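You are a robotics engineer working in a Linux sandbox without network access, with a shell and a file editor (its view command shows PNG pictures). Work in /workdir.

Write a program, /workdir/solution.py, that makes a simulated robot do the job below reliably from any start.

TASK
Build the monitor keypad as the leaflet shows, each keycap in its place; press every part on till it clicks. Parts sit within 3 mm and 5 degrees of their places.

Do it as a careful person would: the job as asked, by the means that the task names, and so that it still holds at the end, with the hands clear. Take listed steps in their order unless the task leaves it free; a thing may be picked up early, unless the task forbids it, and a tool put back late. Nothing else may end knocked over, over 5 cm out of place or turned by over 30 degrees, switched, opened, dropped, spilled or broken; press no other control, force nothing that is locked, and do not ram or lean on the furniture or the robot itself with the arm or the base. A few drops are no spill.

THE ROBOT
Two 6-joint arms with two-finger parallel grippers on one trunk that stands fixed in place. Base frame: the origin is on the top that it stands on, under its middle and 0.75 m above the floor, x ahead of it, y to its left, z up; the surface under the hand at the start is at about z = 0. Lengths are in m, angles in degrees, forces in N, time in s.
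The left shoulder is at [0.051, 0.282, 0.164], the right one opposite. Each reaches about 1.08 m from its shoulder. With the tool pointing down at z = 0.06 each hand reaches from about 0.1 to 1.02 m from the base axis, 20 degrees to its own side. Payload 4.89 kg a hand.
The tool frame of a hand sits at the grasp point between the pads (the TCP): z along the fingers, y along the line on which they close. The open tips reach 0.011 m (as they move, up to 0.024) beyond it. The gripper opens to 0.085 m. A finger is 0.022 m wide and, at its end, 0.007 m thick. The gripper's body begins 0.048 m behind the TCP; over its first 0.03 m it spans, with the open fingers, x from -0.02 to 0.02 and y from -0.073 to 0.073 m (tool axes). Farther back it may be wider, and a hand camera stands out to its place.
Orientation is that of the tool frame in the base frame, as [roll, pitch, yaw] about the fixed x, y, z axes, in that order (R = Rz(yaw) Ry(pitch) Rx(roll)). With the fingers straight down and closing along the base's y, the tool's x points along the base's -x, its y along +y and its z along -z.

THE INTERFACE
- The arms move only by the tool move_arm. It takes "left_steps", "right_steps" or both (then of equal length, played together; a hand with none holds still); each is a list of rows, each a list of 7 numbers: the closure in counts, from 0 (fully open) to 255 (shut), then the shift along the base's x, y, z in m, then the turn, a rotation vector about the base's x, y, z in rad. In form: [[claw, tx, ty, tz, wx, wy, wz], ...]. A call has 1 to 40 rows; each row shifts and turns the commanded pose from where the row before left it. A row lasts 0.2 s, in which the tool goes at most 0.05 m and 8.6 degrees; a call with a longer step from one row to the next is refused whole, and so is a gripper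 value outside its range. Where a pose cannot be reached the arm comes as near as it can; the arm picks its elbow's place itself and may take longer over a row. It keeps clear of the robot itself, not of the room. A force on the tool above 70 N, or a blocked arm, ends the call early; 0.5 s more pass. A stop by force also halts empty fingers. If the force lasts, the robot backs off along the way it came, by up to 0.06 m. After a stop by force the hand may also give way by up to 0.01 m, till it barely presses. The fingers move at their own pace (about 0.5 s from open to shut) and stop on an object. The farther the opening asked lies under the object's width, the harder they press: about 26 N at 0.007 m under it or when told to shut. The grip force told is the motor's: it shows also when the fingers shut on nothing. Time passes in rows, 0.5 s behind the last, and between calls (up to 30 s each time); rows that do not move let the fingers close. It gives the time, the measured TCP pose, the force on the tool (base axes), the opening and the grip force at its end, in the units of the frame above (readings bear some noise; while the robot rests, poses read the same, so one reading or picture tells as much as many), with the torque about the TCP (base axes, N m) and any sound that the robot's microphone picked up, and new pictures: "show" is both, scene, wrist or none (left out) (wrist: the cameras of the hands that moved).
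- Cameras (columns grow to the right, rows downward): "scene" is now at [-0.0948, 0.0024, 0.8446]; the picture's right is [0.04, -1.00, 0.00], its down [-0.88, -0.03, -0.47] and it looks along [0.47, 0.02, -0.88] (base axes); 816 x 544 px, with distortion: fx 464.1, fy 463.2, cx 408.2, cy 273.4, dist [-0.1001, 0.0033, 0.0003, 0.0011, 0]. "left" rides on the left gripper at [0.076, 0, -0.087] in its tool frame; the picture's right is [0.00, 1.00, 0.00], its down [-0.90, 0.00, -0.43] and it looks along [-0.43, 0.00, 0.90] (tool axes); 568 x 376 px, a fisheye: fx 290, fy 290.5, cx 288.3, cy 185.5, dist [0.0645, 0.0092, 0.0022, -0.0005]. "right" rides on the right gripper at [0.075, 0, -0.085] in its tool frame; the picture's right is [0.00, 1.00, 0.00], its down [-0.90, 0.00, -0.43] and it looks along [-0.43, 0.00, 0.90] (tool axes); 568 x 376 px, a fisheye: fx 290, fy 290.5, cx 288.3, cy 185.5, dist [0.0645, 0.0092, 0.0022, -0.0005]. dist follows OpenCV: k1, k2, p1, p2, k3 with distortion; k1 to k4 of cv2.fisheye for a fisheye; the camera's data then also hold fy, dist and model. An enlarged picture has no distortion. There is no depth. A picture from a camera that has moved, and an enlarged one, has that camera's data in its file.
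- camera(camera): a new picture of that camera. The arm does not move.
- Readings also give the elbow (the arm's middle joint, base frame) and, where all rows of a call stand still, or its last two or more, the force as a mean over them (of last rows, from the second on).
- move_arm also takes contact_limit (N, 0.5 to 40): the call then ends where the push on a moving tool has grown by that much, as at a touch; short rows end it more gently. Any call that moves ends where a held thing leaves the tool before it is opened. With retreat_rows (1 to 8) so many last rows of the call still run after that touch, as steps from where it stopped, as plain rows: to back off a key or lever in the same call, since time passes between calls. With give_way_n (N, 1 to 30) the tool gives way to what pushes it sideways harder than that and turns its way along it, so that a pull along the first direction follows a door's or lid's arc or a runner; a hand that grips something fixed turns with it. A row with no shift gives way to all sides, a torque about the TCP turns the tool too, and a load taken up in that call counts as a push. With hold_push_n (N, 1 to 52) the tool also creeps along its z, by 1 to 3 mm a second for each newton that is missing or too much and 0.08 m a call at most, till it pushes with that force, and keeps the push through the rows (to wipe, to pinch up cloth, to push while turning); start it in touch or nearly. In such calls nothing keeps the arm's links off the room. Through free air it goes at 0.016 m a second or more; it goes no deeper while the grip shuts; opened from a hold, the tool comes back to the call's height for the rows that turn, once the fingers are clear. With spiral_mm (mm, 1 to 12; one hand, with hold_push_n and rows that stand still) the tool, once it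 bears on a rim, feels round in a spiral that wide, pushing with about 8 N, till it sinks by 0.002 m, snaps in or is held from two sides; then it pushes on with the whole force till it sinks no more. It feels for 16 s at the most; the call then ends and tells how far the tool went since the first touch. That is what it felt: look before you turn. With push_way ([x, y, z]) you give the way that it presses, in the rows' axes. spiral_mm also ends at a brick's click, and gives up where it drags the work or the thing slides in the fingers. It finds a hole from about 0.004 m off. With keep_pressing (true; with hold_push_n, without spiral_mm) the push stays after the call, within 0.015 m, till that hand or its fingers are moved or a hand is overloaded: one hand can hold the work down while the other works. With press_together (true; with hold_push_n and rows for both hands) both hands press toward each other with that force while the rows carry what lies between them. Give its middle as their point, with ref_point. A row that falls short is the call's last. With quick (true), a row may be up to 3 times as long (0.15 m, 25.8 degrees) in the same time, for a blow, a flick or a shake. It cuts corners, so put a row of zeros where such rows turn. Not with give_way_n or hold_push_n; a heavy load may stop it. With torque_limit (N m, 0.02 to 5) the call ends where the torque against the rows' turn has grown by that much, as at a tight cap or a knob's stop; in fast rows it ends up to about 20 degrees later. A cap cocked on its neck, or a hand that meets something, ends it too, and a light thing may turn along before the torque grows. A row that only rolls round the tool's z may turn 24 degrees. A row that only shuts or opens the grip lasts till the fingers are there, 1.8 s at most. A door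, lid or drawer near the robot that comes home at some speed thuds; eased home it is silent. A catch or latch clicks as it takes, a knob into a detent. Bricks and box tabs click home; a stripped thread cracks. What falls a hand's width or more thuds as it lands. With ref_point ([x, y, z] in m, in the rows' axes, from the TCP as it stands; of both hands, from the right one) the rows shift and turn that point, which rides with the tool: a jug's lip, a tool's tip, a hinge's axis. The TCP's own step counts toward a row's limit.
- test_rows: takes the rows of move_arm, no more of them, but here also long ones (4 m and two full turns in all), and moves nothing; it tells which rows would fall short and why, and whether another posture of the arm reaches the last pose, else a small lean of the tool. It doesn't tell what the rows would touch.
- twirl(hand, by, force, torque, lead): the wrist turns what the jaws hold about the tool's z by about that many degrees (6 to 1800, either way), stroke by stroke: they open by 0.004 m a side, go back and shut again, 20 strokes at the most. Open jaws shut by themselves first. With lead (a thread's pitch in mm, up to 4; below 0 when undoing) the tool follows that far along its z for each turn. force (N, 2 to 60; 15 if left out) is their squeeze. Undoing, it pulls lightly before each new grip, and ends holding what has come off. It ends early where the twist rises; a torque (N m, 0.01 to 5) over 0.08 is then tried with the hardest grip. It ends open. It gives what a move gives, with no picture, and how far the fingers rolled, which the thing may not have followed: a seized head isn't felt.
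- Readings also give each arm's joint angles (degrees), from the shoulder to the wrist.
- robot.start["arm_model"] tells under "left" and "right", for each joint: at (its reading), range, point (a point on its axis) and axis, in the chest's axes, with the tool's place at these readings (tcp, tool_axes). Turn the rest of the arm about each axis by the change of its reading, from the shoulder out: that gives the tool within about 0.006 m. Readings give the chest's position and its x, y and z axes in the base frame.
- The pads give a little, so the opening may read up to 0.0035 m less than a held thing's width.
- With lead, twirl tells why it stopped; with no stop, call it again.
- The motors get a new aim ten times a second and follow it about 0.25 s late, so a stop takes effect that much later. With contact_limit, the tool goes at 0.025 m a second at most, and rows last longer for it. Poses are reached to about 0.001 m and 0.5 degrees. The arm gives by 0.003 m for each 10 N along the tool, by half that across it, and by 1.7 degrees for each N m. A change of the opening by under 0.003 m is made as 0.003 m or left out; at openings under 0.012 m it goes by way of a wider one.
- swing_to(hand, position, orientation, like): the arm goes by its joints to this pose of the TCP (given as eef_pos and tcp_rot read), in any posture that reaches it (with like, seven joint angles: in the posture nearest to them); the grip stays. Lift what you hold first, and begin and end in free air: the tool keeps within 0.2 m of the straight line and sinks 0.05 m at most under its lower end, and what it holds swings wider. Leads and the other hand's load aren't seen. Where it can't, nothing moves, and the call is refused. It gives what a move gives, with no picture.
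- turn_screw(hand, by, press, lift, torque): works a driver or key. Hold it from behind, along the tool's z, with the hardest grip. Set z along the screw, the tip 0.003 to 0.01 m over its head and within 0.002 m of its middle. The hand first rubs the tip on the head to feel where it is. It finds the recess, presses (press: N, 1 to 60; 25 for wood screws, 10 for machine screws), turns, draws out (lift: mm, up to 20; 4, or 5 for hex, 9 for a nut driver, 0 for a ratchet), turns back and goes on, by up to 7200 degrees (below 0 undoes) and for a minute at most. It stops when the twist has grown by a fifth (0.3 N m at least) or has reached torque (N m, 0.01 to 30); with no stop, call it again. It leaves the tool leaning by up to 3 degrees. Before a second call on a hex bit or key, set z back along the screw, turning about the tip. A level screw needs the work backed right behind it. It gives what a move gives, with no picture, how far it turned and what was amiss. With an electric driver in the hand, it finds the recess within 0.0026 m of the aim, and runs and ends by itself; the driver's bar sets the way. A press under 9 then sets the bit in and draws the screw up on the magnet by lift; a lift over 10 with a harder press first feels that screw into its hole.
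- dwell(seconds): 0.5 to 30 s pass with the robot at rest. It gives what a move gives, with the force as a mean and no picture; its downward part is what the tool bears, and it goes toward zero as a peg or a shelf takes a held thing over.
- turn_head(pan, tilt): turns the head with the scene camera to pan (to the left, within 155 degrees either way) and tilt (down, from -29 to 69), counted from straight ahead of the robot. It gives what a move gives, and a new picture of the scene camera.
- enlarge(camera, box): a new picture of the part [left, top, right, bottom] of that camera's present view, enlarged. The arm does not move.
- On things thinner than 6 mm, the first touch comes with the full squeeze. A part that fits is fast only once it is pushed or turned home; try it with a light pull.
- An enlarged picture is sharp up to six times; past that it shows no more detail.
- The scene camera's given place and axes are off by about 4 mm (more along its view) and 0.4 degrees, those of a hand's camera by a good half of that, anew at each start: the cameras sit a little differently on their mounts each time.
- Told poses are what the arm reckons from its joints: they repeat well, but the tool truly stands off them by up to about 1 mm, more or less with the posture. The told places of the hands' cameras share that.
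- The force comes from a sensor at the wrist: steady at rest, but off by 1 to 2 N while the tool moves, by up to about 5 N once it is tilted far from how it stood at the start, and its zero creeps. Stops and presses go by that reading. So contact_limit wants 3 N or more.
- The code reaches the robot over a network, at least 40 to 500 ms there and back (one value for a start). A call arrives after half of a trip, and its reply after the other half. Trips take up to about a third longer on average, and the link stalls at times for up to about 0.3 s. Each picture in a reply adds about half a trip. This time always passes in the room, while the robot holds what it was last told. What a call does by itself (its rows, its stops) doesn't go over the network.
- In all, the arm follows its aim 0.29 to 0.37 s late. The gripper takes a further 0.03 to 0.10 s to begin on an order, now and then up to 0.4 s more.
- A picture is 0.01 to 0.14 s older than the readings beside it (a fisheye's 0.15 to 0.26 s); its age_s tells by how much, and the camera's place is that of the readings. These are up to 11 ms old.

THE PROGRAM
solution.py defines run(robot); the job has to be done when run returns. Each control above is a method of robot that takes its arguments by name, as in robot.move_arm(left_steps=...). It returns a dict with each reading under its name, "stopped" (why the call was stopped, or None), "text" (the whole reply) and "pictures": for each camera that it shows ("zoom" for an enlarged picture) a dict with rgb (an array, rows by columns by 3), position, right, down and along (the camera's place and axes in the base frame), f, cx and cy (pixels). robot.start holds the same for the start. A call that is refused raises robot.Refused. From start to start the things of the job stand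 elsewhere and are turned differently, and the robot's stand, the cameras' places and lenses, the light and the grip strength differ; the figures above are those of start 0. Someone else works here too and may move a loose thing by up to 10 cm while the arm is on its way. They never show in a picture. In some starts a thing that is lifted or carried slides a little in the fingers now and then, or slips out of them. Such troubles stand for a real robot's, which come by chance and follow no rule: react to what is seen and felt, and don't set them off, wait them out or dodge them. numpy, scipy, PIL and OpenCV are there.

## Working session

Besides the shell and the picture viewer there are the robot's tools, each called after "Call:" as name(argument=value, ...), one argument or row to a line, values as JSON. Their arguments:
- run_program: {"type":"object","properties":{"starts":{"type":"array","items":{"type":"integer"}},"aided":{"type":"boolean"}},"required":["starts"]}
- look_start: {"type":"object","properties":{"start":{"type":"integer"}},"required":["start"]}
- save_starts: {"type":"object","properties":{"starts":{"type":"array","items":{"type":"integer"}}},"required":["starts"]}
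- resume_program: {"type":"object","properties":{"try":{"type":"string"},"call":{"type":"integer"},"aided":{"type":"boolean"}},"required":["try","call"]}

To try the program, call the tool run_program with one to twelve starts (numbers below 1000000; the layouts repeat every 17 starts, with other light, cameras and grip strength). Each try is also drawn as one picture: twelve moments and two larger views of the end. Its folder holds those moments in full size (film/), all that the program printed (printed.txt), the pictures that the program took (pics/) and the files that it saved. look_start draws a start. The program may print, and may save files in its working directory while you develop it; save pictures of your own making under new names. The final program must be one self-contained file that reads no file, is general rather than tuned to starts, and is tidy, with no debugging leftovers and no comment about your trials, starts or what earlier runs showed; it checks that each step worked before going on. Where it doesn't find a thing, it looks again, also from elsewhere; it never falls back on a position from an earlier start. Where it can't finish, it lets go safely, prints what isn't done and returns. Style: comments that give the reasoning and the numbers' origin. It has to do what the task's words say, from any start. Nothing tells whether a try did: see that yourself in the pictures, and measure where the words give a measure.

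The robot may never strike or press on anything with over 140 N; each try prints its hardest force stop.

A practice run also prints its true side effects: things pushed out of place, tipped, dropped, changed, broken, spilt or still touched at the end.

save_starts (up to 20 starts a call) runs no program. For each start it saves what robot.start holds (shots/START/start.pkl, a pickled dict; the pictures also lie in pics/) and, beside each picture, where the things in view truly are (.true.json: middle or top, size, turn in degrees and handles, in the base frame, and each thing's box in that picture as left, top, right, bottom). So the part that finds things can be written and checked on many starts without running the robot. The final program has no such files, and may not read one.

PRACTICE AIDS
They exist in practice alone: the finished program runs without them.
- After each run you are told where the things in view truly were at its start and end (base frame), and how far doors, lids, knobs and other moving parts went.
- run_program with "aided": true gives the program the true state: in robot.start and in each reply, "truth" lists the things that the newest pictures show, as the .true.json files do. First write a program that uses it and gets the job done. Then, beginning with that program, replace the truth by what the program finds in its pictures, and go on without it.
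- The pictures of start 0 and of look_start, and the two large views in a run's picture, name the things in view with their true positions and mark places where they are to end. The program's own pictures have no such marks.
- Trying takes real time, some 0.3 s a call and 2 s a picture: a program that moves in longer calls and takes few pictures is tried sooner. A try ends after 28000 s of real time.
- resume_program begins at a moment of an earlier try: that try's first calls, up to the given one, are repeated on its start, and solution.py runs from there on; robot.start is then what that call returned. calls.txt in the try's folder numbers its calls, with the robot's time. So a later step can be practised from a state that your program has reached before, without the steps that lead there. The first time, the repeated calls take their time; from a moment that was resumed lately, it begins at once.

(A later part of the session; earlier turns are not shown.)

```bash
cd /workdir; wc -l src/*.py dev/hook.py; cat runs/018_start34/log.txt
```

```text
   10 src/00_head.py
   67 src/10_geom.py
   97 src/20_shapes.py
   76 src/25_kit.py
  111 src/30_view.py
   14 src/35_paint.py
  134 src/36_find.py
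  135 src/37_survey.py
  148 src/40_arm.py
  156 src/50_room.py
  395 src/60_job.py
   77 dev/hook.py
 1420 total
calib [-0.5  1.8  0.2] [-0.1 -0.2  0. ] [328.4  -5.3  25. ] -90.3 err 0.05
calib [-2.5  3.2  5.6] [-0.  0.  0.] [328.1  -5.   25.1] -89.9 err 0.16
survey t=76 di(245,117)0.39 bl(429,-113)0.38 gr(432,-247)0.39 ye(257,-214)0.21 sw(480,102)0.26 sw(475,247)0.20 sw(295,170)0.31 kn(309,-292)0.35 re(304,-134)0.18 sw(235,27)0.17 heaps 4
== switch at key 1 picture 12
   left sees switch [291.3 170.1  15.1] tilt 0 fit 1.53 merit 0.24 off [-4.  0.]
   took w 15.6 crowd 0.00 held [1.9 0.  6. ] close fit 1.29 0.13 settle [ 0.1  0.  -0.2] tilt 0.7
   in hand d [ 0.4  0.3 -0.7] rot [-1.2  1.1  0.1] edges 0.76 w 15.6
   push 6.6:2 5.8:4 5.5:5 4.8:7 4.7:8 4.4:10 3.6:12 3.2:13 2.7:15 2.5:16 0.7:14*
   inspect [0.1 0.2 1.2] [ 0.1  0.3 -0.1] fit 1.67 merit 0.34
== switch at key 2 picture 17
   left sees switch [477.1 101.3  15.1] tilt 0 fit 1.51 merit 0.18 off [-2.8 -0.6]
   took w 15.6 crowd 0.13 held [1.8 0.  6.6] close fit 1.55 0.26 settle [-0.1 -0.1  0.3] tilt 0.3
   in hand d [ 0.4  0.2 -0.5] rot [-0.   0.6  0.1] edges 0.79 w 15.6
   push 6.0:2 5.4:4 5.1:5 4.9:7 4.7:8 4.4:10 3.4:11 3.0:12 2.4:14 2.1:16 0.0:12* 0.0:3
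   inspect [-0.  -0.1  0.7] [-1.2 -0.7  0.3] fit 1.81 merit 0.41
== switch at key 3 picture 22
   left sees switch [472.  247.3  15.1] tilt 0 fit 1.54 merit 0.26 off [-2.8  0.1]
   took w 15.6 crowd 0.00 held [-1.9 -0.   6.8] close fit 1.75 0.29 settle [-0.  -0.   0.1] tilt 0.3
   in hand d [ 0.5  0.3 -0.8] rot [-0.8  1.5 -0.2] edges 0.79 w 15.6
   push 6.4:2 5.4:4 5.2:5 4.8:7 4.7:8 4.3:10 3.5:11 3.2:13 2.6:15 2.4:16 0.1:13*
   inspect [-0.2 -0.2  0.3] [-0.6  0.7  0.1] fit 1.58 merit 0.38
== switch at key 4 picture 27
   left sees switch [229.2  25.9  15.1] tilt 0 fit 0.66 merit 0.09 off [-5.4 -0.7]
   took w 15.6 crowd 0.00 held [-2.3 -0.   6.6] close fit 1.49 0.19 settle [-0.1  0.1  0.1] tilt 0.2
   in hand d [ 0.3  0.1 -0.6] rot [ 0.2 -0.1 -0. ] edges 0.81 w 15.6
   push 6.5:2 6.1:3 5.5:4 5.2:6 4.8:8 4.7:8 4.4:10 3.5:11 3.1:12 3.0:13 2.5:16 0.0:12*
   inspect [-0.1 -0.2  0.2] [ 0.9 -0.5 -0.2] fit 1.73 merit 0.38
== display picture 32
   left sees display [240.5 116.8  14.3] tilt 0 fit 1.48 merit 0.17 off [-4.5 -0.4]
   took w 16.1 crowd 0.00 held [0.  0.  6.7] close fit 1.57 0.22 settle [ 0.2 -0.2 -1. ] tilt 1.7
   in hand d [ 0.2  0.2 -0.5] rot [-0.5  0.5 -0.4] edges 0.67 w 16.1
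   push 6.4:2 5.5:4 5.2:6 4.7:8 4.6:9 4.6:12 4.6:14 3.0:13 2.7:14 -0.0:9*
   inspect [-0.  -0.   0.7] [ 0.5 -0.3  0.1] fit 1.91 merit 0.47
== yellow keycap at key 1 picture 37
   right sees yellow [ 253.4 -217.3   11.8] tilt 0 fit 1.53 merit 0.22 off [-3.7 -3.1]
   took w 18.4 crowd 0.00 held [2.1 0.  0.8] close fit 1.49 0.20 settle [ 0.2  0.2 -0.6] tilt 0.8
   in hand d [ 0.6  0.  -1.6] rot [-5.8  2.3  0.4] edges 0.73 w 18.4
   push 2.0:2 1.9:5
   tap -> -0.9 2.1:2 0.2:2 2.3:-0* -0.9:2
   inspect [-0.4  0.5 -0.8] [-0.9 -0.3  0. ] fit 1.82 merit 0.39
== blue keycap at key 2 picture 42
   right sees blue [ 425.5 -115.7   11.8] tilt 0 fit 1.44 merit 0.26 off [-3.7 -2.8]
   took w 18.0 crowd 0.00 held [ 1.9 -0.   0.6] close fit 1.47 0.26 settle [ 0.5  0.3 -1.2] tilt 0.6
   in hand d [ 0.7  0.2 -0.8] rot [-2.4  2.5 -0.7] edges 0.70 w 18.0
   push 3.0:2 2.2:3 2.2:4 2.1:5 2.2:3
   tap -> -0.8 1.2:2 3.5:-0* -0.8:2
   inspect [-0.4  0.4 -0.5] [-1.9 -0.4 -0. ] fit 1.40 merit 0.35
== green keycap at key 3 picture 47
   right sees green [ 428.1 -250.3   11.8] tilt 0 fit 1.37 merit 0.20 off [-3.9 -3.5]
   took w 18.4 crowd 0.00 held [-2.  -0.   0.8] close fit 1.50 0.23 settle [ 1.  -0.1 -1.6] tilt 0.4
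   in hand d [-0.9 -0.4 -0.3] rot [6.5 0.2 0.3] edges 0.72 w 18.4
   push 1.9:2 1.9:5
   tap -> -1.1 1.4:2 0.3:2 2.6:-1* -1.1:2
   inspect [-0.1 -0.2 -0.7] [1.6 1.6 0. ] fit 1.70 merit 0.44
== red keycap at key 4 picture 52
   right sees red [ 301.5 -136.5   11.8] tilt 0 fit 1.39 merit 0.23 off [0.  0.4]
   took w 18.0 crowd 0.00 held [-2.4 -0.   1. ] close fit 1.52 0.25 settle [ 0.2  0.1 -0.5] tilt 0.2
   in hand d [0.4 0.  0. ] rot [-0.3  1.7 -0.7] edges 0.62 w 18.0
   push 1.4:2 1.3:5
   tap -> -0.9 1.2:2 1.1:5 3.8:-1* -0.9:2
   inspect [-0.3 -0.3 -0.6] [1.5 0.6 0.5] fit 1.73 merit 0.41
== knob picture 57
   right sees knob [ 304.4 -295.4   14.7] tilt 0 fit 1.36 merit 0.30 off [-5.1 -3.3]
   took w 19.9 crowd 0.00 held [-0.  0.  3.] close fit 1.45 0.26 settle [ 0.4  0.  -0.5] tilt 0.8
   in hand d [ 0.3 -0.1 -0.5] rot [-1.2 -0.5  1.1] edges 0.68 w 19.9
   push 2.2:2 2.0:5 1.9:8 1.8:11 1.8:11 1.4:14 0.4:15*
   inspect [-0.1  0.2  0.9] [ 0.1  0.3 -0.1] fit 1.52 merit 0.29
!! The keypad is built.
```

```bash
cd /workdir; cat src/00_head.py src/10_geom.py src/20_shapes.py src/25_kit.py
```

```text
import functools
import itertools

import cv2
import numpy as np
from scipy import ndimage
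from scipy.optimize import least_squares
from scipy.spatial import ConvexHull
from scipy.spatial.transform import Rotation


# ---------------------------------------------------------------- poses (4 x 4, mm and degrees)

X, Y, Z = np.eye(3)


def pose(rot=None, at=(0, 0, 0)):
    out = np.eye(4)
    out[:3, :3] = np.eye(3) if rot is None else rot
    out[:3, 3] = at
    return out


def turn(axis, degrees):
    return Rotation.from_rotvec(unit(axis) * np.radians(degrees)).as_matrix()


def unit(v):
    v = np.asarray(v, float)
    return v / (np.linalg.norm(v, axis=-1, keepdims=True) + 1e-12)


def inverse(t):
    return pose(t[:3, :3].T, -t[:3, :3].T @ t[:3, 3])


def apply(t, points):
    return np.asarray(points, float) @ t[:3, :3].T + t[:3, 3]


def shifted(t, by):
    return pose(t[:3, :3], t[:3, 3] + by)


def twist(d):
    """The pose for a shift d[:3] and a rotation vector d[3:] in degrees."""
    return pose(Rotation.from_rotvec(d[3:], degrees=True).as_matrix(), d[:3])


def rotvec(rot):
    return Rotation.from_matrix(rot).as_rotvec(degrees=True)


def angle(a, b):
    return np.degrees(np.arccos(np.clip(unit(a) @ unit(b), -1, 1)))


def swing(a, b):
    """The smallest rotation that takes direction a to direction b."""
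    axis = np.cross(a, b)
    if np.linalg.norm(axis) < 1e-9:
        axis = np.cross(a, X if abs(unit(a)[0]) < 0.9 else Y)
    return turn(axis, angle(a, b))


def heading(v):
    return np.degrees(np.arctan2(v[1], v[0]))


def wrap(degrees, period=360.0):
    return (degrees + period / 2) % period - period / 2


def pointing_down(yaw):
    """Fingers straight down; at yaw 0 they close along y with the camera toward the robot."""
    return turn(Z, yaw) @ np.diag([-1.0, 1.0, -1.0])


# ---------------------------------------------------------------- shapes


def rectangle(w, d=None, at=(0, 0)):
    return np.array([[1, 1], [-1, 1], [-1, -1], [1, -1]]) * [w / 2, (d or w) / 2] + at


def circle(diameter, at=(0, 0), sides=24):
    a = np.arange(sides) * 2 * np.pi / sides
    return np.c_[np.cos(a), np.sin(a)] * diameter / 2 + at


class Solid:
    """A convex body through outlines at rising heights; a single outline makes a flat mark."""

    def __init__(self, colour, *rings, underside=False):
        self.colour, self.flat = colour, len(rings) == 1
        n = len(rings[0][1])
        self.corners = np.vstack([np.c_[outline, np.full(n, z)] for z, outline in rings])
        self.levels = rings[0][0], rings[-1][0]
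        ring = np.arange(n)
        if self.flat:
            self.faces = [ring[::-1] if underside else ring]
        else:
            self.faces = [ring[::-1], ring + n * (len(rings) - 1)]
            self.faces += [np.array([i, (i + 1) % n, (i + 1) % n + n, i + n]) + n * k
                           for k in range(len(rings) - 1) for i in range(n)]
        self.normals = unit([np.cross(self.corners[f], self.corners[np.roll(f, -1)]).sum(0)
                             for f in self.faces])
        self.offsets = np.array([m @ self.corners[f[0]] for m, f in zip(self.normals, self.faces)])

    def edge_samples(self, pitch):
        """Rows of: point, direction, both adjoining normals, and 1 on a rounded side, whose
        edges show only as its outline."""
        sides = {}
        for normal, face in zip(self.normals, self.faces):
            for i, j in zip(face, np.roll(face, -1)):
                sides.setdefault((min(i, j), max(i, j)), []).append(normal)
        rows = []
        for (i, j), normals in sides.items():
            a, b = self.corners[i], self.corners[j]
            rounded = not self.flat and len(self.faces[0]) > 8 and a[2] != b[2]
            count = max(1, int(np.linalg.norm(b - a) / pitch))
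            for s in (np.arange(count) + 1) / (count + 1):
                rows.append([*(a + s * (b - a)), *unit(b - a), *normals[0], *normals[-1], rounded])
        return np.array(rows, float)

    def hides(self, points, eye):
        """Which of the points lie behind this body, seen from the eye."""
        height = points @ self.normals.T - self.offsets + 0.05
        rate = (eye - points) @ self.normals.T
        with np.errstate(divide="ignore", invalid="ignore"):
            crossing = -height / rate
        enter = np.where(rate < 0, crossing, 0).max(1)
        leave = np.where(rate >= 0, crossing, 1).min(1)
        return np.maximum(enter, 0) < leave

    def distance(self, points):
        """Distance from the body: exact in front of a face, too small beyond an edge."""
        return (points @ self.normals.T - self.offsets).max(-1)


class Shape:
    """Solids stacked along z, with the origin in the middle of the underside."""

    def __init__(self, solids, symmetry=1, pitch=1.0):
        self.solids, self.symmetry = solids, symmetry
        self.bodies = [s for s in solids if not s.flat]
        self.corners = np.vstack([s.corners for s in self.bodies or solids])
        self.middle = (self.corners.min(0) + self.corners.max(0)) / 2
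        self.radius = np.linalg.norm(self.corners - self.middle, axis=1).max()
        self.edges = np.vstack([s.edge_samples(pitch) for s in solids])
        self.colours = sorted({s.colour for s in solids})

    def visible_edges(self, eye):
        points, to_eye = self.edges[:, :3], eye - self.edges[:, :3]
        first = (self.edges[:, 6:9] * to_eye).sum(1) > 0
        second = (self.edges[:, 9:12] * to_eye).sum(1) > 0
        seen = np.where(self.edges[:, 12] > 0, first ^ second, first | second)
        seen[seen] = ~self.hides(points[seen], eye)
        return self.edges[seen, :3], self.edges[seen, 3:6]

    def hides(self, points, eye):
        hidden = np.zeros(len(points), bool)
        for body in self.bodies:
            hidden |= body.hides(points, eye)
        return hidden

    def distance(self, points):
        return np.min([body.distance(points) for body in self.bodies], axis=0)


def box(colour, size, at=(0, 0, 0)):
    outline = rectangle(size[0], size[1], at[:2])
    return Solid(colour, (at[2], outline), (at[2] + size[2], outline))


# ---------------------------------------------------------------- the kit, measured with the hand cameras


def mark(colour, z, outline, underside=False):
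    return Solid(colour, (z, outline), underside=underside)


def keycap(colour, *symbol):
    shell = Solid(colour, (0, rectangle(18)), (3.7, rectangle(18)), (9.6, rectangle(14.2)))
    socket = mark("dim " + colour, -0.02, rectangle(5.9), underside=True)
    return Shape([shell, socket] + [mark(ink, 9.7, outline) for ink, outline in symbol], symmetry=4)


SHAPES = {
    "switch": Shape([Solid("white", (0, rectangle(13)), (0.5, rectangle(14)), (5.5, rectangle(14))),
                     Solid("black", (5.5, rectangle(15.6)), (9.6, rectangle(15.6)), (12.1, rectangle(12.4))),
                     mark("orange", 12.2, rectangle(7)),
                     box("orange", (4, 1.25, 3.7), (0, 0, 12.3)),
                     box("orange", (1.25, 4, 3.7), (0, 0, 12.3))], symmetry=4),
    "display": Shape([box("gold", (9.7, 2.3, 5.5)), box("navy", (35.6, 15.6, 8.6), (0, 0, 5.7)),
                      mark("black", 14.6, rectangle(30, 11))], symmetry=2),
    "knob": Shape([Solid("black", (0, circle(20.1)), (11, circle(20.1)), (15.3, circle(19.4))),
                   mark("silver", 15.7, circle(16.2))], symmetry=24),
    "yellow": keycap("yellow", ("black", circle(3.5, sides=12))),
    "blue": keycap("blue", ("white", rectangle(8.2)), ("blue", rectangle(5.8))),
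    "green": keycap("green", *[("white", rectangle(3, at=(x, y))) for x in (-2, 2) for y in (-2, 2)]),
    "red": keycap("red", ("white", circle(8.2, sides=16)), ("red", circle(5.8, sides=16))),
}
CAPS = ("yellow", "blue", "green", "red")


# The case's frame lies in the middle of its top plate, with x toward the knob's shaft.
PLATE = 25.0                # the plate's height over the table
BOARD_TOP = -18.0
WELLS = [-22 + 19.1 * k for k in range(4)]
SLOT, SHAFT = -56.0, 63.0
SCREWS = Shape([mark("dark", 0.1, circle(4, (x, y), 16)) for x in (-75, 75) for y in (-17, 17)])
HOLES = [rectangle(16.1, at=(x, 0)) for x in WELLS] + [rectangle(12, 4.4, (SLOT, 0))]
TABLE = box("grey", (4000, 4000, 30), (0, 0, -PLATE - 30))
BOARD = box("board", (640, 320, 7), (0, 0, -PLATE))
CASE = box("grey", (160, 44, 18), (0, 0, BOARD_TOP))
NEST = [box("grey", (128, 69.5, 12.5), (0, 0, BOARD_TOP)), box("grey", (185.5, 31, 12.5), (0, 0, BOARD_TOP))]
HOLDERS = [box("pink", (28, 28, 8), (x, y, BOARD_TOP)) for x in (-175, -235) for y in (0, 60)]
HOLDERS.append(box("pink", (24, 16, 8), (-205, -80, BOARD_TOP)))
# The leaflet stands just behind the board and leans back.
LEAFLET = Solid("paper", (-PLATE, rectangle(430, 150, (0, 245))), (245, rectangle(430, 15, (0, 312))))

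# For each part: its width between the pads, the height of the middle of the faces that the pads
# take, and the height of the fingertips, which must end above the plate when the part is home.
GRIPS = {"switch": (15.6, 7.5, 6.5), "display": (15.6, 10.0, 7.0), "knob": (20.0, 6.0, 3.0),
         **{cap: (18.0, 1.85, 0.5) for cap in CAPS}}


class Step:
    """One part to mount. Its foot meets the case or the switch at height `mouth` and is home at
    `home`. The hand's camera hangs over the nearer end of the case, to see the screws there, and
    the pads, which are wider than a key, stand off toward the keys that are still to come."""

    def __init__(self, kind, x, mouth, home, on=None):
        self.kind, self.x, self.travel, self.on = kind, x, mouth - home, on
        self.end = -1 if x < 0 else 1
        self.seat = pose(turn(Z, 90 + 90 * self.end), (x, 0, home))
        self.offset = 2 * self.end if x in WELLS else 0
        self.top = home + SHAPES[kind].corners[:, 2].max()

    def __str__(self):
        name = self.kind + " keycap" * (self.kind in CAPS)
        return name + (f" at key {WELLS.index(self.x) + 1}" if self.x in WELLS else "")


# The leaflet's order, with the keys counted from the display.
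SWITCH_STEPS = [Step("switch", x, 0, -5.5) for x in WELLS]
STEPS = (SWITCH_STEPS + [Step("display", SLOT, 0, -5.5)]
         + [Step(cap, s.x, 10.5, 6.7, on=s) for cap, s in zip(CAPS, SWITCH_STEPS)]
         + [Step("knob", SHAFT, 12, 1.9)])
```

```bash
cd /workdir; cat src/30_view.py src/35_paint.py src/36_find.py
```

```text
# ---------------------------------------------------------------- pictures and fitting


def camera_pose(picture):
    axes = np.array([picture["right"], picture["down"], picture["along"]], float).T
    return pose(Rotation.from_matrix(axes).as_matrix(), 1000 * np.asarray(picture["position"]))


class View:
    """An enlarged picture, which is a pinhole camera's. `mount` corrects the camera's told pose."""

    def __init__(self, picture, mount=None, told=None):
        self.rgb = np.asarray(picture["rgb"], np.float32)
        self.told = camera_pose(picture) if told is None else told
        self.f, self.centre = picture["f"], np.array([picture["cx"], picture["cy"]])
        self.size = np.array(self.rgb.shape[1::-1])
        # The root evens out the grain and lifts the faint edges between dark faces.
        self.tones = cv2.GaussianBlur(np.sqrt(self.rgb + 4), (0, 0), 1.0)
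        self.set_mount(np.eye(4) if mount is None else mount)

    def set_mount(self, mount):
        self.pose = self.told @ mount
        self.eye = self.pose[:3, 3]

    def project(self, points):
        local = (np.asarray(points, float) - self.eye) @ self.pose[:3, :3]
        return self.f * local[..., :2] / local[..., 2:] + self.centre

    def on_level(self, pixel, z):
        ray = self.pose[:3, :3] @ np.r_[(pixel - self.centre) / self.f, 1]
        return self.eye + ray * (z - self.eye[2]) / ray[2]

    def scale(self, point):
        """Pixels to the millimetre at that point."""
        return self.f / ((point - self.eye) @ self.pose[:3, 2])

    def inside(self, pixels, margin=0):
        return ((pixels > margin) & (pixels < self.size - 1 - margin)).all(-1)


def match_edges(view, shape, place, reach, hiding=()):
    """Pairs the shape's visible edge points with the nearest edges of the picture, up to
    `reach` mm away. Gives the points, the lines' normals and places, and the weights."""
    points, ways = shape.visible_edges(apply(inverse(place), view.eye))
    world = apply(place, points)
    scale = view.scale(apply(place, shape.middle))
    span = max(3.0, reach * scale)
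    pixels = view.project(world)
    along = view.project(world + 0.1 * ways @ place[:3, :3].T) - pixels
    keep = view.inside(pixels, span + 2) & (np.linalg.norm(along, axis=1) > 0.025 * scale)
    for other, other_place in hiding:
        back = inverse(other_place)
        keep &= ~other.hides(apply(back, world), apply(back, view.eye))
    points, pixels, along = points[keep], pixels[keep], unit(along[keep])
    normals = along[:, ::-1] * [1, -1]
    if not len(points):
        return points, normals, np.zeros(0), np.zeros(0)
    step = max(0.5, span / 16)
    offsets = np.arange(-np.ceil(span / step) - 2, np.ceil(span / step) + 3) * step
    lines = pixels[:, None] + offsets[:, None] * normals[:, None]
    profile = sum(cv2.remap(view.tones, np.float32(lines + side * scale * along[:, None]), None,
                            cv2.INTER_LINEAR, borderMode=cv2.BORDER_REPLICATE)
                  for side in (-0.3, -0.15, 0, 0.15, 0.3)) / 5
    slope = np.linalg.norm(profile[:, 2:] - profile[:, :-2], axis=2) / (2 * step)
    left, mid, right = slope[:, :-2], slope[:, 1:-1], slope[:, 2:]
    floor = 0.03 + np.percentile(slope, 35) * 2
    # Strength counts only up to a point, so that a faint edge nearby beats a bold one far off.
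    merit = mid ** 2 / (mid ** 2 + floor ** 2) * (mid >= left) * (mid > right)
    best = (merit * mid ** 0.25 * np.exp(-(offsets[2:-2] / span) ** 2)).argmax(1)
    at = np.arange(len(points)), best
    peak = (left[at] - right[at]) / (2 * np.minimum(left[at] - 2 * mid[at] + right[at], -1e-6))
    found = offsets[2:-2][best] + np.clip(peak, -1, 1) * step
    return points, normals, (pixels * normals).sum(1) + found, merit[at] ** 2


def fit_edges(views, shape, place, reaches=(1.6, 1.0, 0.6, 0.35, 0.35), prior=None, hiding=()):
    """Moves the shape till its edges lie on those of the pictures. `prior` is the expected pose
    with its spread along and about the shape's own axes. Gives the pose and the share of the
    edges that the pictures bear out."""
    centre = pose(at=shape.middle)
    expected, spread = prior or (place, [30] * 6)
    stiffness = 1 / np.asarray(spread, float)
    support = 0.0
    for reach in reaches:
        matches = [(view, *match_edges(view, shape, place, reach, hiding)) for view in views]
        if sum(len(m[1]) for m in matches) < 12:
            return place, 0.0
        for _ in range(3):
            rows, errors, weights, limits = [], [], [], []
            for view, points, normals, lines, weight in matches:
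                to_camera = inverse(view.pose) @ place
                local = apply(to_camera, points)
                flat = (normals * local[:, :2]).sum(1) / local[:, 2]
                pull = np.c_[normals, -flat] @ to_camera[:3, :3]
                rows.append(np.c_[pull, np.radians(np.cross(points - shape.middle, pull))])
                errors.append(((lines - normals @ view.centre) / view.f - flat) * local[:, 2])
                weights.append(weight)
                limits.append(np.maximum(reach / 4, 0.6 * local[:, 2] / view.f))
            rows, errors, limits = np.vstack(rows), np.hstack(errors), np.hstack(limits)
            weights = np.hstack(weights) / (1 + (errors / limits) ** 2) ** 2
            support = np.mean(weights > 0.15)
            # Neighbouring samples share their errors: each counts as good to four times the limit.
            weights = weights / (4 * limits) ** 2
            off = inverse(place @ centre) @ expected @ centre
            off = np.r_[off[:3, 3], rotvec(off[:3, :3])]
            step = np.linalg.solve((rows.T * weights) @ rows + np.diag(stiffness ** 2),
                                   (rows.T * weights) @ errors + stiffness ** 2 * off)
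            place = place @ centre @ twist(step) @ inverse(centre)
    return place, support


def paint(view, shape, place, corner, zoom, size):
    """The shape as the view would show it, as numbers of its colours (from 1; 0 is the ground).
    The drawing begins at pixel `corner` of the view and has `zoom` pixels to each of its own."""
    eye = apply(inverse(place), view.eye)
    labels = np.zeros((size, size), np.uint8)
    # The solids are stacked, so the order of their heights is also their order in depth.
    for solid in sorted(shape.solids, key=lambda s: -max(s.levels[0] - eye[2], eye[2] - s.levels[1])):
        if solid.flat and solid.normals[0] @ eye < solid.offsets[0]:
            continue
        outline = np.int32(16 * zoom * (view.project(apply(place, solid.corners)) - corner))
        cv2.fillConvexPoly(labels, cv2.convexHull(outline), 1 + shape.colours.index(solid.colour), shift=4)
    return labels


# Colours as log brightness, log red/green and log blue/green, less those of the green board in the
# same picture, which takes out the light and the camera's cast. Each has a mean and a spread.
PART_COLOURS = {
    "black": ((-1.2, 0.24, 0.04), (0.33, 0.09, 0.10)),
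    "white": ((0.1, 0.26, 0.0), (0.38, 0.07, 0.11)),
    "silver": ((0.05, 0.29, 0.05), (0.35, 0.05, 0.07)),
    "orange": ((-0.65, 0.93, -0.38), (0.38, 0.16, 0.22)),
    "gold": ((-0.5, 0.5, -0.6), (0.45, 0.12, 0.25)),
    "navy": ((-0.7, -0.07, 0.5), (0.35, 0.08, 0.14)),
    "yellow": ((-0.45, 0.46, -1.05), (0.38, 0.08, 0.28)),
    "blue": ((-0.6, -0.2, 0.57), (0.35, 0.10, 0.13)),
    "green": ((-0.8, -0.4, -0.46), (0.35, 0.11, 0.13)),
    "red": ((-0.7, 1.17, -0.05), (0.35, 0.18, 0.12)),
}
PART_COLOURS.update({"dim " + c: (np.subtract(PART_COLOURS[c][0], (0.5, 0, 0)), (0.5, 0.2, 0.3)) for c in CAPS})
# With the share that each takes of the surroundings.
GROUND_COLOURS = [
    (0.5, (-0.1, 0.01, 0.0), (0.3, 0.04, 0.06)),      # board
    (0.3, (-0.05, 0.26, 0.09), (0.3, 0.04, 0.06)),    # table, case and its nest
    (0.03, (-0.2, 0.52, 0.13), (0.4, 0.06, 0.06)),    # pink holders
    (0.05, (-0.8, 0.45, 0.0), (0.25, 0.05, 0.06)),    # the robot's brown pad
]
TELLING_COLOURS = {"switch": ("black", "orange"), "display": ("navy",), "knob": ("black",),
                   **{c: (c,) for c in CAPS}}
SURE = 3.0  # no single pixel counts for more than this log ratio
# Tilts about a side's edge at which the parts come to rest or lean; the fit finds the rest.
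TILTS = (0, 25, 55, 86, 110, 138, 180)


def log_colour(rgb):
    logs = np.log(rgb + 6)
    return np.stack([logs.mean(-1), logs[..., 0] - logs[..., 1], logs[..., 2] - logs[..., 1]], -1)


def board_colour(rgb):
    """The green board's colour in this picture, or None if too little of it shows."""
    colours = log_colour(cv2.resize(rgb, None, fx=0.125, fy=0.125, interpolation=cv2.INTER_AREA))
    green = (colours[..., 1] < -0.05) & (colours[..., 1] > -0.4) & (np.abs(colours[..., 2] + 0.2) < 0.18)
    return np.median(colours[green], axis=0) if green.mean() > 0.1 else None


def density(colours, mean, spread):
    """A bell with long tails, for glare and coloured shadows."""
    far = (((colours - np.float32(mean)) / np.float32(spread)) ** 2).sum(-1)
    return (1 + far / 8) ** -5.5 / (15 * np.prod(spread))


def ground_density(colours):
    return 0.02 + sum(share * density(colours, *colour) for share, *colour in GROUND_COLOURS)


def evidence(rgb, board, names):
    """For each named colour, how much likelier every pixel is that colour than the surroundings."""
    colours = log_colour(rgb) - np.float32(board)
    ground = ground_density(colours)
    return [np.float32(np.clip(np.log(density(colours, *PART_COLOURS[n]) / ground), -SURE, SURE))
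            for n in names]


def attitudes(shape, step):
    """Rotations that cover the ways in which a part can lie."""
    axes = (X, Y) if shape.symmetry == 2 else (X,)
    for axis, tilt in itertools.product(axes, TILTS):
        level = tilt % 180 == 0
        if not level or axis is X:
            for yaw in np.arange(0, 360 / shape.symmetry if level else 360, step):
                yield turn(Z, yaw) @ turn(axis, tilt)


class Patch:
    """The surroundings of a point in a view, with the evidence for one shape's colours."""

    def __init__(self, view, shape, near, radius, fineness):
        self.view, self.shape, self.near, self.fineness = view, shape, near, fineness
        self.zoom = fineness / view.scale(near)
        self.inner = 2 * int(1.15 * shape.radius * fineness) + 1
        self.margin = int(radius * fineness)
        self.size = self.inner + 2 * self.margin
        self.corner = view.project(near) - self.size // 2 / self.zoom
        warp = np.c_[np.eye(2), -self.corner] * self.zoom
        soft = cv2.GaussianBlur(view.rgb, (0, 0), max(0.6, 0.4 / self.zoom))
        rgb = cv2.warpAffine(soft, warp, (self.size,) * 2, borderValue=(0, 0, 0))
        shown = cv2.warpAffine(np.ones(soft.shape[:2], np.float32), warp, (self.size,) * 2) > 0.99
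        self.maps = [m * shown for m in evidence(rgb, view.board, shape.colours)]

    def guesses(self, level, step):
        """For each attitude, the place on that level where its colours fit best; the best first."""
        found = []
        for rot in attitudes(self.shape, step):
            place = pose(rot, self.near - rot @ self.shape.middle)
            place[2, 3] += level - apply(place, self.shape.corners)[:, 2].min()
            middle = apply(place, self.shape.middle)
            corner = self.view.project(middle) - self.inner // 2 / self.zoom
            labels = paint(self.view, self.shape, place, corner, self.zoom, self.inner)
            total = sum(cv2.matchTemplate(m, np.float32(labels == i + 1), cv2.TM_CCORR)
                        for i, m in enumerate(self.maps))
            _, score, _, at = cv2.minMaxLoc(total)
            pixel = self.corner + (np.array(at) + self.inner // 2) / self.zoom
            found.append((score, shifted(place, self.view.on_level(pixel, middle[2]) - middle)))
        return [place for _, place in sorted(found, key=lambda f: -f[0])]

    def agreement(self, place):
        """The evidence within the shape's outline, as a share of what an upright part could give."""
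        labels = paint(self.view, self.shape, place, self.corner, self.zoom, self.size)
        total = sum(m[labels == i + 1].sum() for i, m in enumerate(self.maps))
        footprint = np.prod(np.ptp(self.shape.corners, axis=0)[:2])
        return total / (SURE * footprint * self.fineness ** 2)


def difference(shape, a, b):
    """The angle between two poses of a shape, given its symmetry."""
    return min(np.linalg.norm(rotvec(a[:3, :3].T @ b[:3, :3] @ turn(Z, 360 * k / shape.symmetry)))
               for k in range(shape.symmetry))


def recognise(view, shape, near, radius, level, tries=8, fineness=2.0, step=12, depth=6.0):
    """The pose in which the shape best explains the picture near a point, with its agreement in
    colour and in edges. Several unlike guesses are refined, as outlines alone can mislead."""
    patch = Patch(view, shape, near, radius, fineness)
    tried, best = [], None
    for guess in patch.guesses(level, step):
        if any(difference(shape, guess, other) < 22 for other in tried):
            continue
        tried.append(guess)
        place, edges = fit_edges([view], shape, guess, (2.0, 1.5, 1.0, 0.7, 0.5, 0.5),
                                 prior=(guess, [depth] * 3 + [15] * 3))
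        result = place, patch.agreement(place), edges
        if best is None or sum(result[1:]) > sum(best[1:]):
            best = result
        if len(tried) == tries:
            break
    return best
```

```bash
cd /workdir; cat src/37_survey.py src/40_arm.py
```

```text
def overhead(views, place, half, fineness):
    """The plane z = 0 of a pose as seen from straight above, pieced together from the views."""
    axes = [np.arange(-h, h, 1 / fineness) for h in half]
    points = apply(place, np.stack(np.meshgrid(*axes, [0.0]), -1)[:, :, 0])
    picture = np.zeros(points.shape, np.float32)
    for view in views:
        pixels = np.float32(view.project(points))
        soft = cv2.GaussianBlur(view.rgb, (0, 0), 0.4 * view.scale(place[:3, 3]) / fineness)
        shown = view.inside(pixels)
        picture[shown] = cv2.remap(soft, pixels, None, cv2.INTER_LINEAR)[shown]
    return picture


def stencil(outlines, corner, size, fineness):
    """Draws (value, outline) pairs, one over the other."""
    picture = np.zeros(np.int32(np.multiply(size[::-1], fineness)), np.float32)
    for value, outline in outlines:
        cv2.fillConvexPoly(picture, np.int32((outline[:, :2] - corner) * fineness * 16), value, shift=4)
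    return picture


def find_case(views):
    """The case's pose, and how well it fits, from the pattern that the case, its nest and the part
    holders make on the green board."""
    fineness, half, corner = 0.5, 500, np.array([-260, -100])
    area = pose(at=(330, 0, PLATE - 5))
    redness = log_colour(overhead(views, area, (half, half), fineness))[..., 1] - views[0].board[1]
    pattern = stencil([(0.26, s.corners[:4]) for s in NEST + [CASE]] + [(0, hole) for hole in HOLES]
                      + [(0.45, s.corners[:4]) for s in HOLDERS], corner, (380, 190), fineness)
    found = []
    for yaw in range(-180, 180, 2):
        spin = cv2.getRotationMatrix2D((half * fineness,) * 2, yaw, 1)
        turned = cv2.warpAffine(np.clip(redness, 0, 0.5), spin, redness.shape, borderValue=0.26)
        _, score, _, at = cv2.minMaxLoc(cv2.matchTemplate(turned, pattern, cv2.TM_CCOEFF_NORMED))
        middle = np.array(at) / fineness - corner - half
        found.append((score, area @ pose(turn(Z, yaw)) @ pose(at=(*middle, 5))))
    return max(found, key=lambda f: f[0])


def colour_spots(view, level):
    """Pairs of a kind of part and a point on that level, where a small patch of its colours stands
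    alone. Colour that goes on to two opposite sides belongs to an edge or to something large."""
    zoom = 0.7 / view.scale(view.on_level(view.size / 2, level))
    small = cv2.resize(view.rgb, None, fx=zoom, fy=zoom, interpolation=cv2.INTER_AREA)
    ground = np.float32(ground_density(log_colour(small) - np.float32(view.board)) > 0.25)
    in_the_open = cv2.blur(ground, (45, 45)) > 0.55
    in_the_open &= view.inside(np.indices(ground.shape)[::-1].transpose(1, 2, 0) / zoom, 8 / zoom)
    sides = np.int32(np.round(circle(34, sides=16)))[:8]
    for kind, colours in TELLING_COLOURS.items():
        likely = np.clip(np.max(evidence(small, view.board, colours), axis=0) / SURE, 0, 1)
        share = cv2.blur(likely, (11, 11))
        beside = [np.minimum(*(ndimage.shift(share, s, order=0, mode="nearest") for s in (side, -side)))
                  for side in sides]
        alone = in_the_open & (share - 2 * np.max(beside, axis=0) > 0.07)
        smooth = cv2.GaussianBlur(share, (0, 0), 2)
        for row, column in zip(*np.nonzero(alone & (smooth == ndimage.maximum_filter(smooth, 17)))):
            yield kind, view.on_level((np.array([column, row]) + 0.5) / zoom, level)


class Part:
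    """A part that was seen, with its agreement in colour and in edges."""

    def __init__(self, kind, place, agreement=1.0, edges=1.0):
        self.kind, self.shape, self.place, self.fit = kind, SHAPES[kind], place, agreement + edges
        # Colour alone is had by any large thing of that colour, and a quarter of the edges by chance.
        self.merit = np.clip(agreement + 0.2, 0, 0.7) * max(edges - 0.25, 0)

    @property
    def middle(self):
        return apply(self.place, self.shape.middle)

    def near(self, point, distance):
        return np.linalg.norm((self.middle - point)[:2]) < distance


def best_of(parts):
    """The sightings without those that are a poorer reading of the same thing."""
    kept = []
    for part in sorted(parts, key=lambda p: -p.fit):
        if part.merit > 0.04 and not any(other.near(part.middle, 14 if part.merit > 0.15 else 22)
                                         for other in kept):
            kept.append(part)
    return kept


def find_heaps(views):
    """The yellow cloth as solids that hold it: its folds rise to about 75 mm in its middle."""
    half = np.array([300, 560])
    picture = overhead(views, pose(at=(380, 0, 0)), half, 0.5)
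    yellow = np.max(evidence(picture, views[0].board, ("yellow", "gold")), axis=0) > 1.5
    labels, count = ndimage.label(ndimage.binary_opening(yellow, iterations=2))
    heaps = []
    for label in range(1, count + 1):
        points = 2.0 * np.argwhere(labels == label)[:, ::-1] - half + (380, 0)
        if len(points) > 500:
            outline = points[ConvexHull(points).vertices]
            heaps.append(Solid("cloth", (0, outline), (20, outline), (75, (outline + points.mean(0)) / 2)))
    return heaps


def align_plate(view, case, reach):
    """Shifts the case's pose till its holes and screws lie on the dark places of the picture.
    Heights are tried as well, since the camera's told place is least sure along its view."""
    def sharpened(picture):
        return picture - cv2.GaussianBlur(picture, (0, 0), 16)

    half = np.array([80, 22])
    pattern = sharpened(stencil([(-1, o) for o in HOLES + [s.corners for s in SCREWS.solids]], -half, 2 * half, 2))
    found = []
    for rise in range(-10, 9, 2):
        plane = shifted(case, rise * Z)
        picture = sharpened(np.sqrt(overhead([view], plane, half + reach, 2).mean(2)))
        _, score, _, at = cv2.minMaxLoc(cv2.matchTemplate(picture, pattern, cv2.TM_CCOEFF_NORMED))
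        found.append((score, plane @ pose(at=(*(np.array(at) / 2 - reach), 0))))
    rough = max(found, key=lambda f: f[0])[1]
    return fit_edges([view], SCREWS, rough, (2.5, 1.6, 1.0, 0.6, 0.35, 0.35), (rough, [5, 5, 5, 0.5, 0.5, 2]))


def calibrate(views, case):
    """The camera's error on its mount and the case's pose, from the screws as one hand sees them
    with its wrist turned three ways. The plate is level, and its height is known by touch."""
    matches = [match_edges(view, SCREWS, align_plate(view, case, 12)[0], 0.5) for view in views]

    def errors(x):
        out = [x[:6] * [0.1, 0.1, 0.1, 1.2, 1.2, 1.2], x[8:11] * [30, 100, 100]]
        for view, (points, normals, lines, weights) in zip(views, matches):
            view.set_mount(twist(x[:6]))
            pixels = view.project(apply(case @ twist(x[6:]), points))
            out.append(((pixels * normals).sum(1) - lines) / view.scale(case[:3, 3]) * np.sqrt(weights))
        return np.hstack(out)

    fit = least_squares(errors, np.zeros(12), loss="soft_l1", f_scale=0.15)
    return twist(fit.x[:6]), case @ twist(fit.x[6:]), np.abs(fit.fun).mean()


# ---------------------------------------------------------------- the arms

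TIP = 24.0          # the fingertips lie this far beyond the TCP at openings up to 35 mm
FULL_OPENING = 85.2
SHUT = 255
PARKED = 336.0      # over the leaflet's top, and out of the scene camera's way
STIFFNESS = 2.6     # N for each millimetre that the aim lies inside something rigid


def split(rot, centre):
    """An orientation as its yaw, within half a turn of `centre`, and its lean from straight down."""
    lean = swing(-Z, rot[:, 2])
    return centre + wrap(heading(-(lean.T @ rot)[:, 0]) - centre), rotvec(lean)


def tcp(place):
    return apply(place, -TIP * Z)


class Hand:
    """One arm. Its poses are those of the point between the fingertips."""

    def __init__(self, robot, side):
        self.robot, self.side, self.now = robot, side, robot.start
        self.sign = 1 if side == "left" else -1
        self.shoulder = np.array([51.0, 282.0 * self.sign, 164.0])
        self.lens = robot.start["pictures"][side]
        self.camera = inverse(self.pose) @ camera_pose(self.lens)
        self.mount, self.claw, self.clicks = np.eye(4), 0, 0
        self.case = self.board = None
        self.parking = pose(pointing_down(0), (450, 360 * self.sign, PARKED))

    @property
    def pose(self):
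        rot = Rotation.from_euler("xyz", self.now[self.side + "_tcp_rot"], degrees=True).as_matrix()
        return pose(rot, 1000 * np.array(self.now[self.side + "_eef_pos"]) + TIP * rot[:, 2])

    @property
    def width(self):
        return 1000 * self.now[self.side + "_grip_width"]

    @property
    def force(self):
        return np.array(self.now[self.side + "_wrist_force"])

    def easy_yaw(self, point):
        """The yaw at which the last joint is in the middle of its range, at that point."""
        return heading(point - self.shoulder)

    def row(self, shift=(0, 0, 0), rotation=(0, 0, 0)):
        return [self.claw] + [float(v) for v in (*np.divide(shift, 1000), *np.radians(rotation))]

    def rows(self, targets, stride=45.0, sweep=8.0):
        """Rows along straight lines through the targets. The yaw never goes the way round that
        would run the last joint into its stop."""
        here, rows = self.pose, []
        for target in targets:
            shift = tcp(target) - tcp(here)
            target = shifted(target, np.round(shift) - shift)
            ends = [np.r_[t[:3, 3], np.hstack(split(t[:3, :3], self.easy_yaw(t[:3, 3])))] for t in (here, target)]
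            way = ends[1] - ends[0]
            count = int(1 + max(np.linalg.norm(way[:3]) / stride, np.linalg.norm(way[3:]) / sweep))
            for share in np.arange(1, count + 1) / count:
                at = ends[0] + share * way
                there = pose(twist(np.r_[0, 0, 0, at[4:]])[:3, :3] @ pointing_down(at[3]), at[:3])
                shift = tcp(there) - tcp(here)
                rows.append(self.row(shift, rotvec(there[:3, :3] @ here[:3, :3].T)))
                here = there
        return rows

    def reaches(self, *targets):
        reply = self.robot.test_rows(**{self.side + "_steps": self.rows(targets, 150, 30)[:40]})
        return "every row is in reach" in reply["text"]

    def play(self, rows, settle=0, **options):
        """Plays the rows and `settle` still ones; tells whether they ran to their end."""
        rows = rows + [self.row()] * settle
        for first in range(0, len(rows), 40):
            self.now = self.robot.move_arm(**{self.side + "_steps": rows[first:first + 40]}, **options)
            self.clicks += "snap" in (self.now.get("heard") or "")
            if self.now["stopped"]:
                return False
        return True

    def go(self, *targets, stride=45.0, settle=2, **options):
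        return self.play(self.rows(targets, stride), settle, **options)

    def step(self, shift, rotation=(0, 0, 0)):
        return self.play([self.row(shift, rotation)], 2)

    def feel_down(self, force, lowest, zero=None):
        """Goes down a millimetre at a time till it meets that force or a click, or would pass the
        lowest height. Gives the force met."""
        zero, clicks = self.force[2] if zero is None else zero, self.clicks
        while self.force[2] - zero < force and self.clicks == clicks and self.pose[2, 3] > lowest:
            if not self.step(-Z):
                break
        return self.force[2] - zero

    def ease_off(self, zero):
        """Takes back the part of the aim that only went into bending the arm."""
        for _ in range(3):
            if self.force[2] - zero > 2:
                self.step(np.ceil((self.force[2] - zero - 1) / STIFFNESS) * Z)

    def touch(self, lowest):
        """Feels for the surface below, and ends resting on it without force. Gives its height."""
        zero = self.force[2]
        self.feel_down(2, lowest)
        height = self.pose[2, 3]
        self.ease_off(zero)
        return height

    def home_in(self, target, point, heights):
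        """Comes down over the target through the given heights. The motors' aim moves on a grid of
        1 mm, so a lean of a degree or so about the TCP does the rest for that point of the hand."""
        lever = target[:3, :3] @ (point + TIP * Z)
        for count, height in enumerate(heights):
            wanted = tcp(target) + height * Z - tcp(self.pose)
            shift = np.round(wanted)
            if count and np.abs(wanted[:2]).max() < 0.75:
                shift[:2] = 0
            rot = swing(lever, lever + (wanted - shift) * [1, 1, 0]) @ target[:3, :3]
            self.step(shift, rotvec(rot @ self.pose[:3, :3].T))

    @staticmethod
    def counts(width):
        return round(SHUT * (1 - width / FULL_OPENING))

    def set_opening(self, width):
        self.claw = self.counts(width)
        self.play([], 1)

    def look(self, point, span):
        """An enlarged picture that shows about `span` mm around the point."""
        x, y, z = apply(inverse(self.pose @ self.camera), point)
        off_axis = np.arctan2(np.hypot(x, y), z)
        bent = off_axis * (1 + sum(k * off_axis ** (2 * i + 2) for i, k in enumerate(self.lens["dist"])))
        pixel = self.lens["f"] * bent * unit([x, y]) + [self.lens["cx"], self.lens["cy"]]
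        size = np.array(self.lens["rgb"].shape[1::-1])
        half = self.lens["f"] * np.arctan2(span / 2, np.linalg.norm([x, y, z])) * size / size[0]
        pixel = np.clip(pixel, half, size - half)
        reply = self.robot.enlarge(camera=self.side, box=[int(v) for v in (*(pixel - half), *(pixel + half))])
        view = View(reply["pictures"]["zoom"], self.mount, self.pose @ self.camera)
        view.board = self.board
        return view
```

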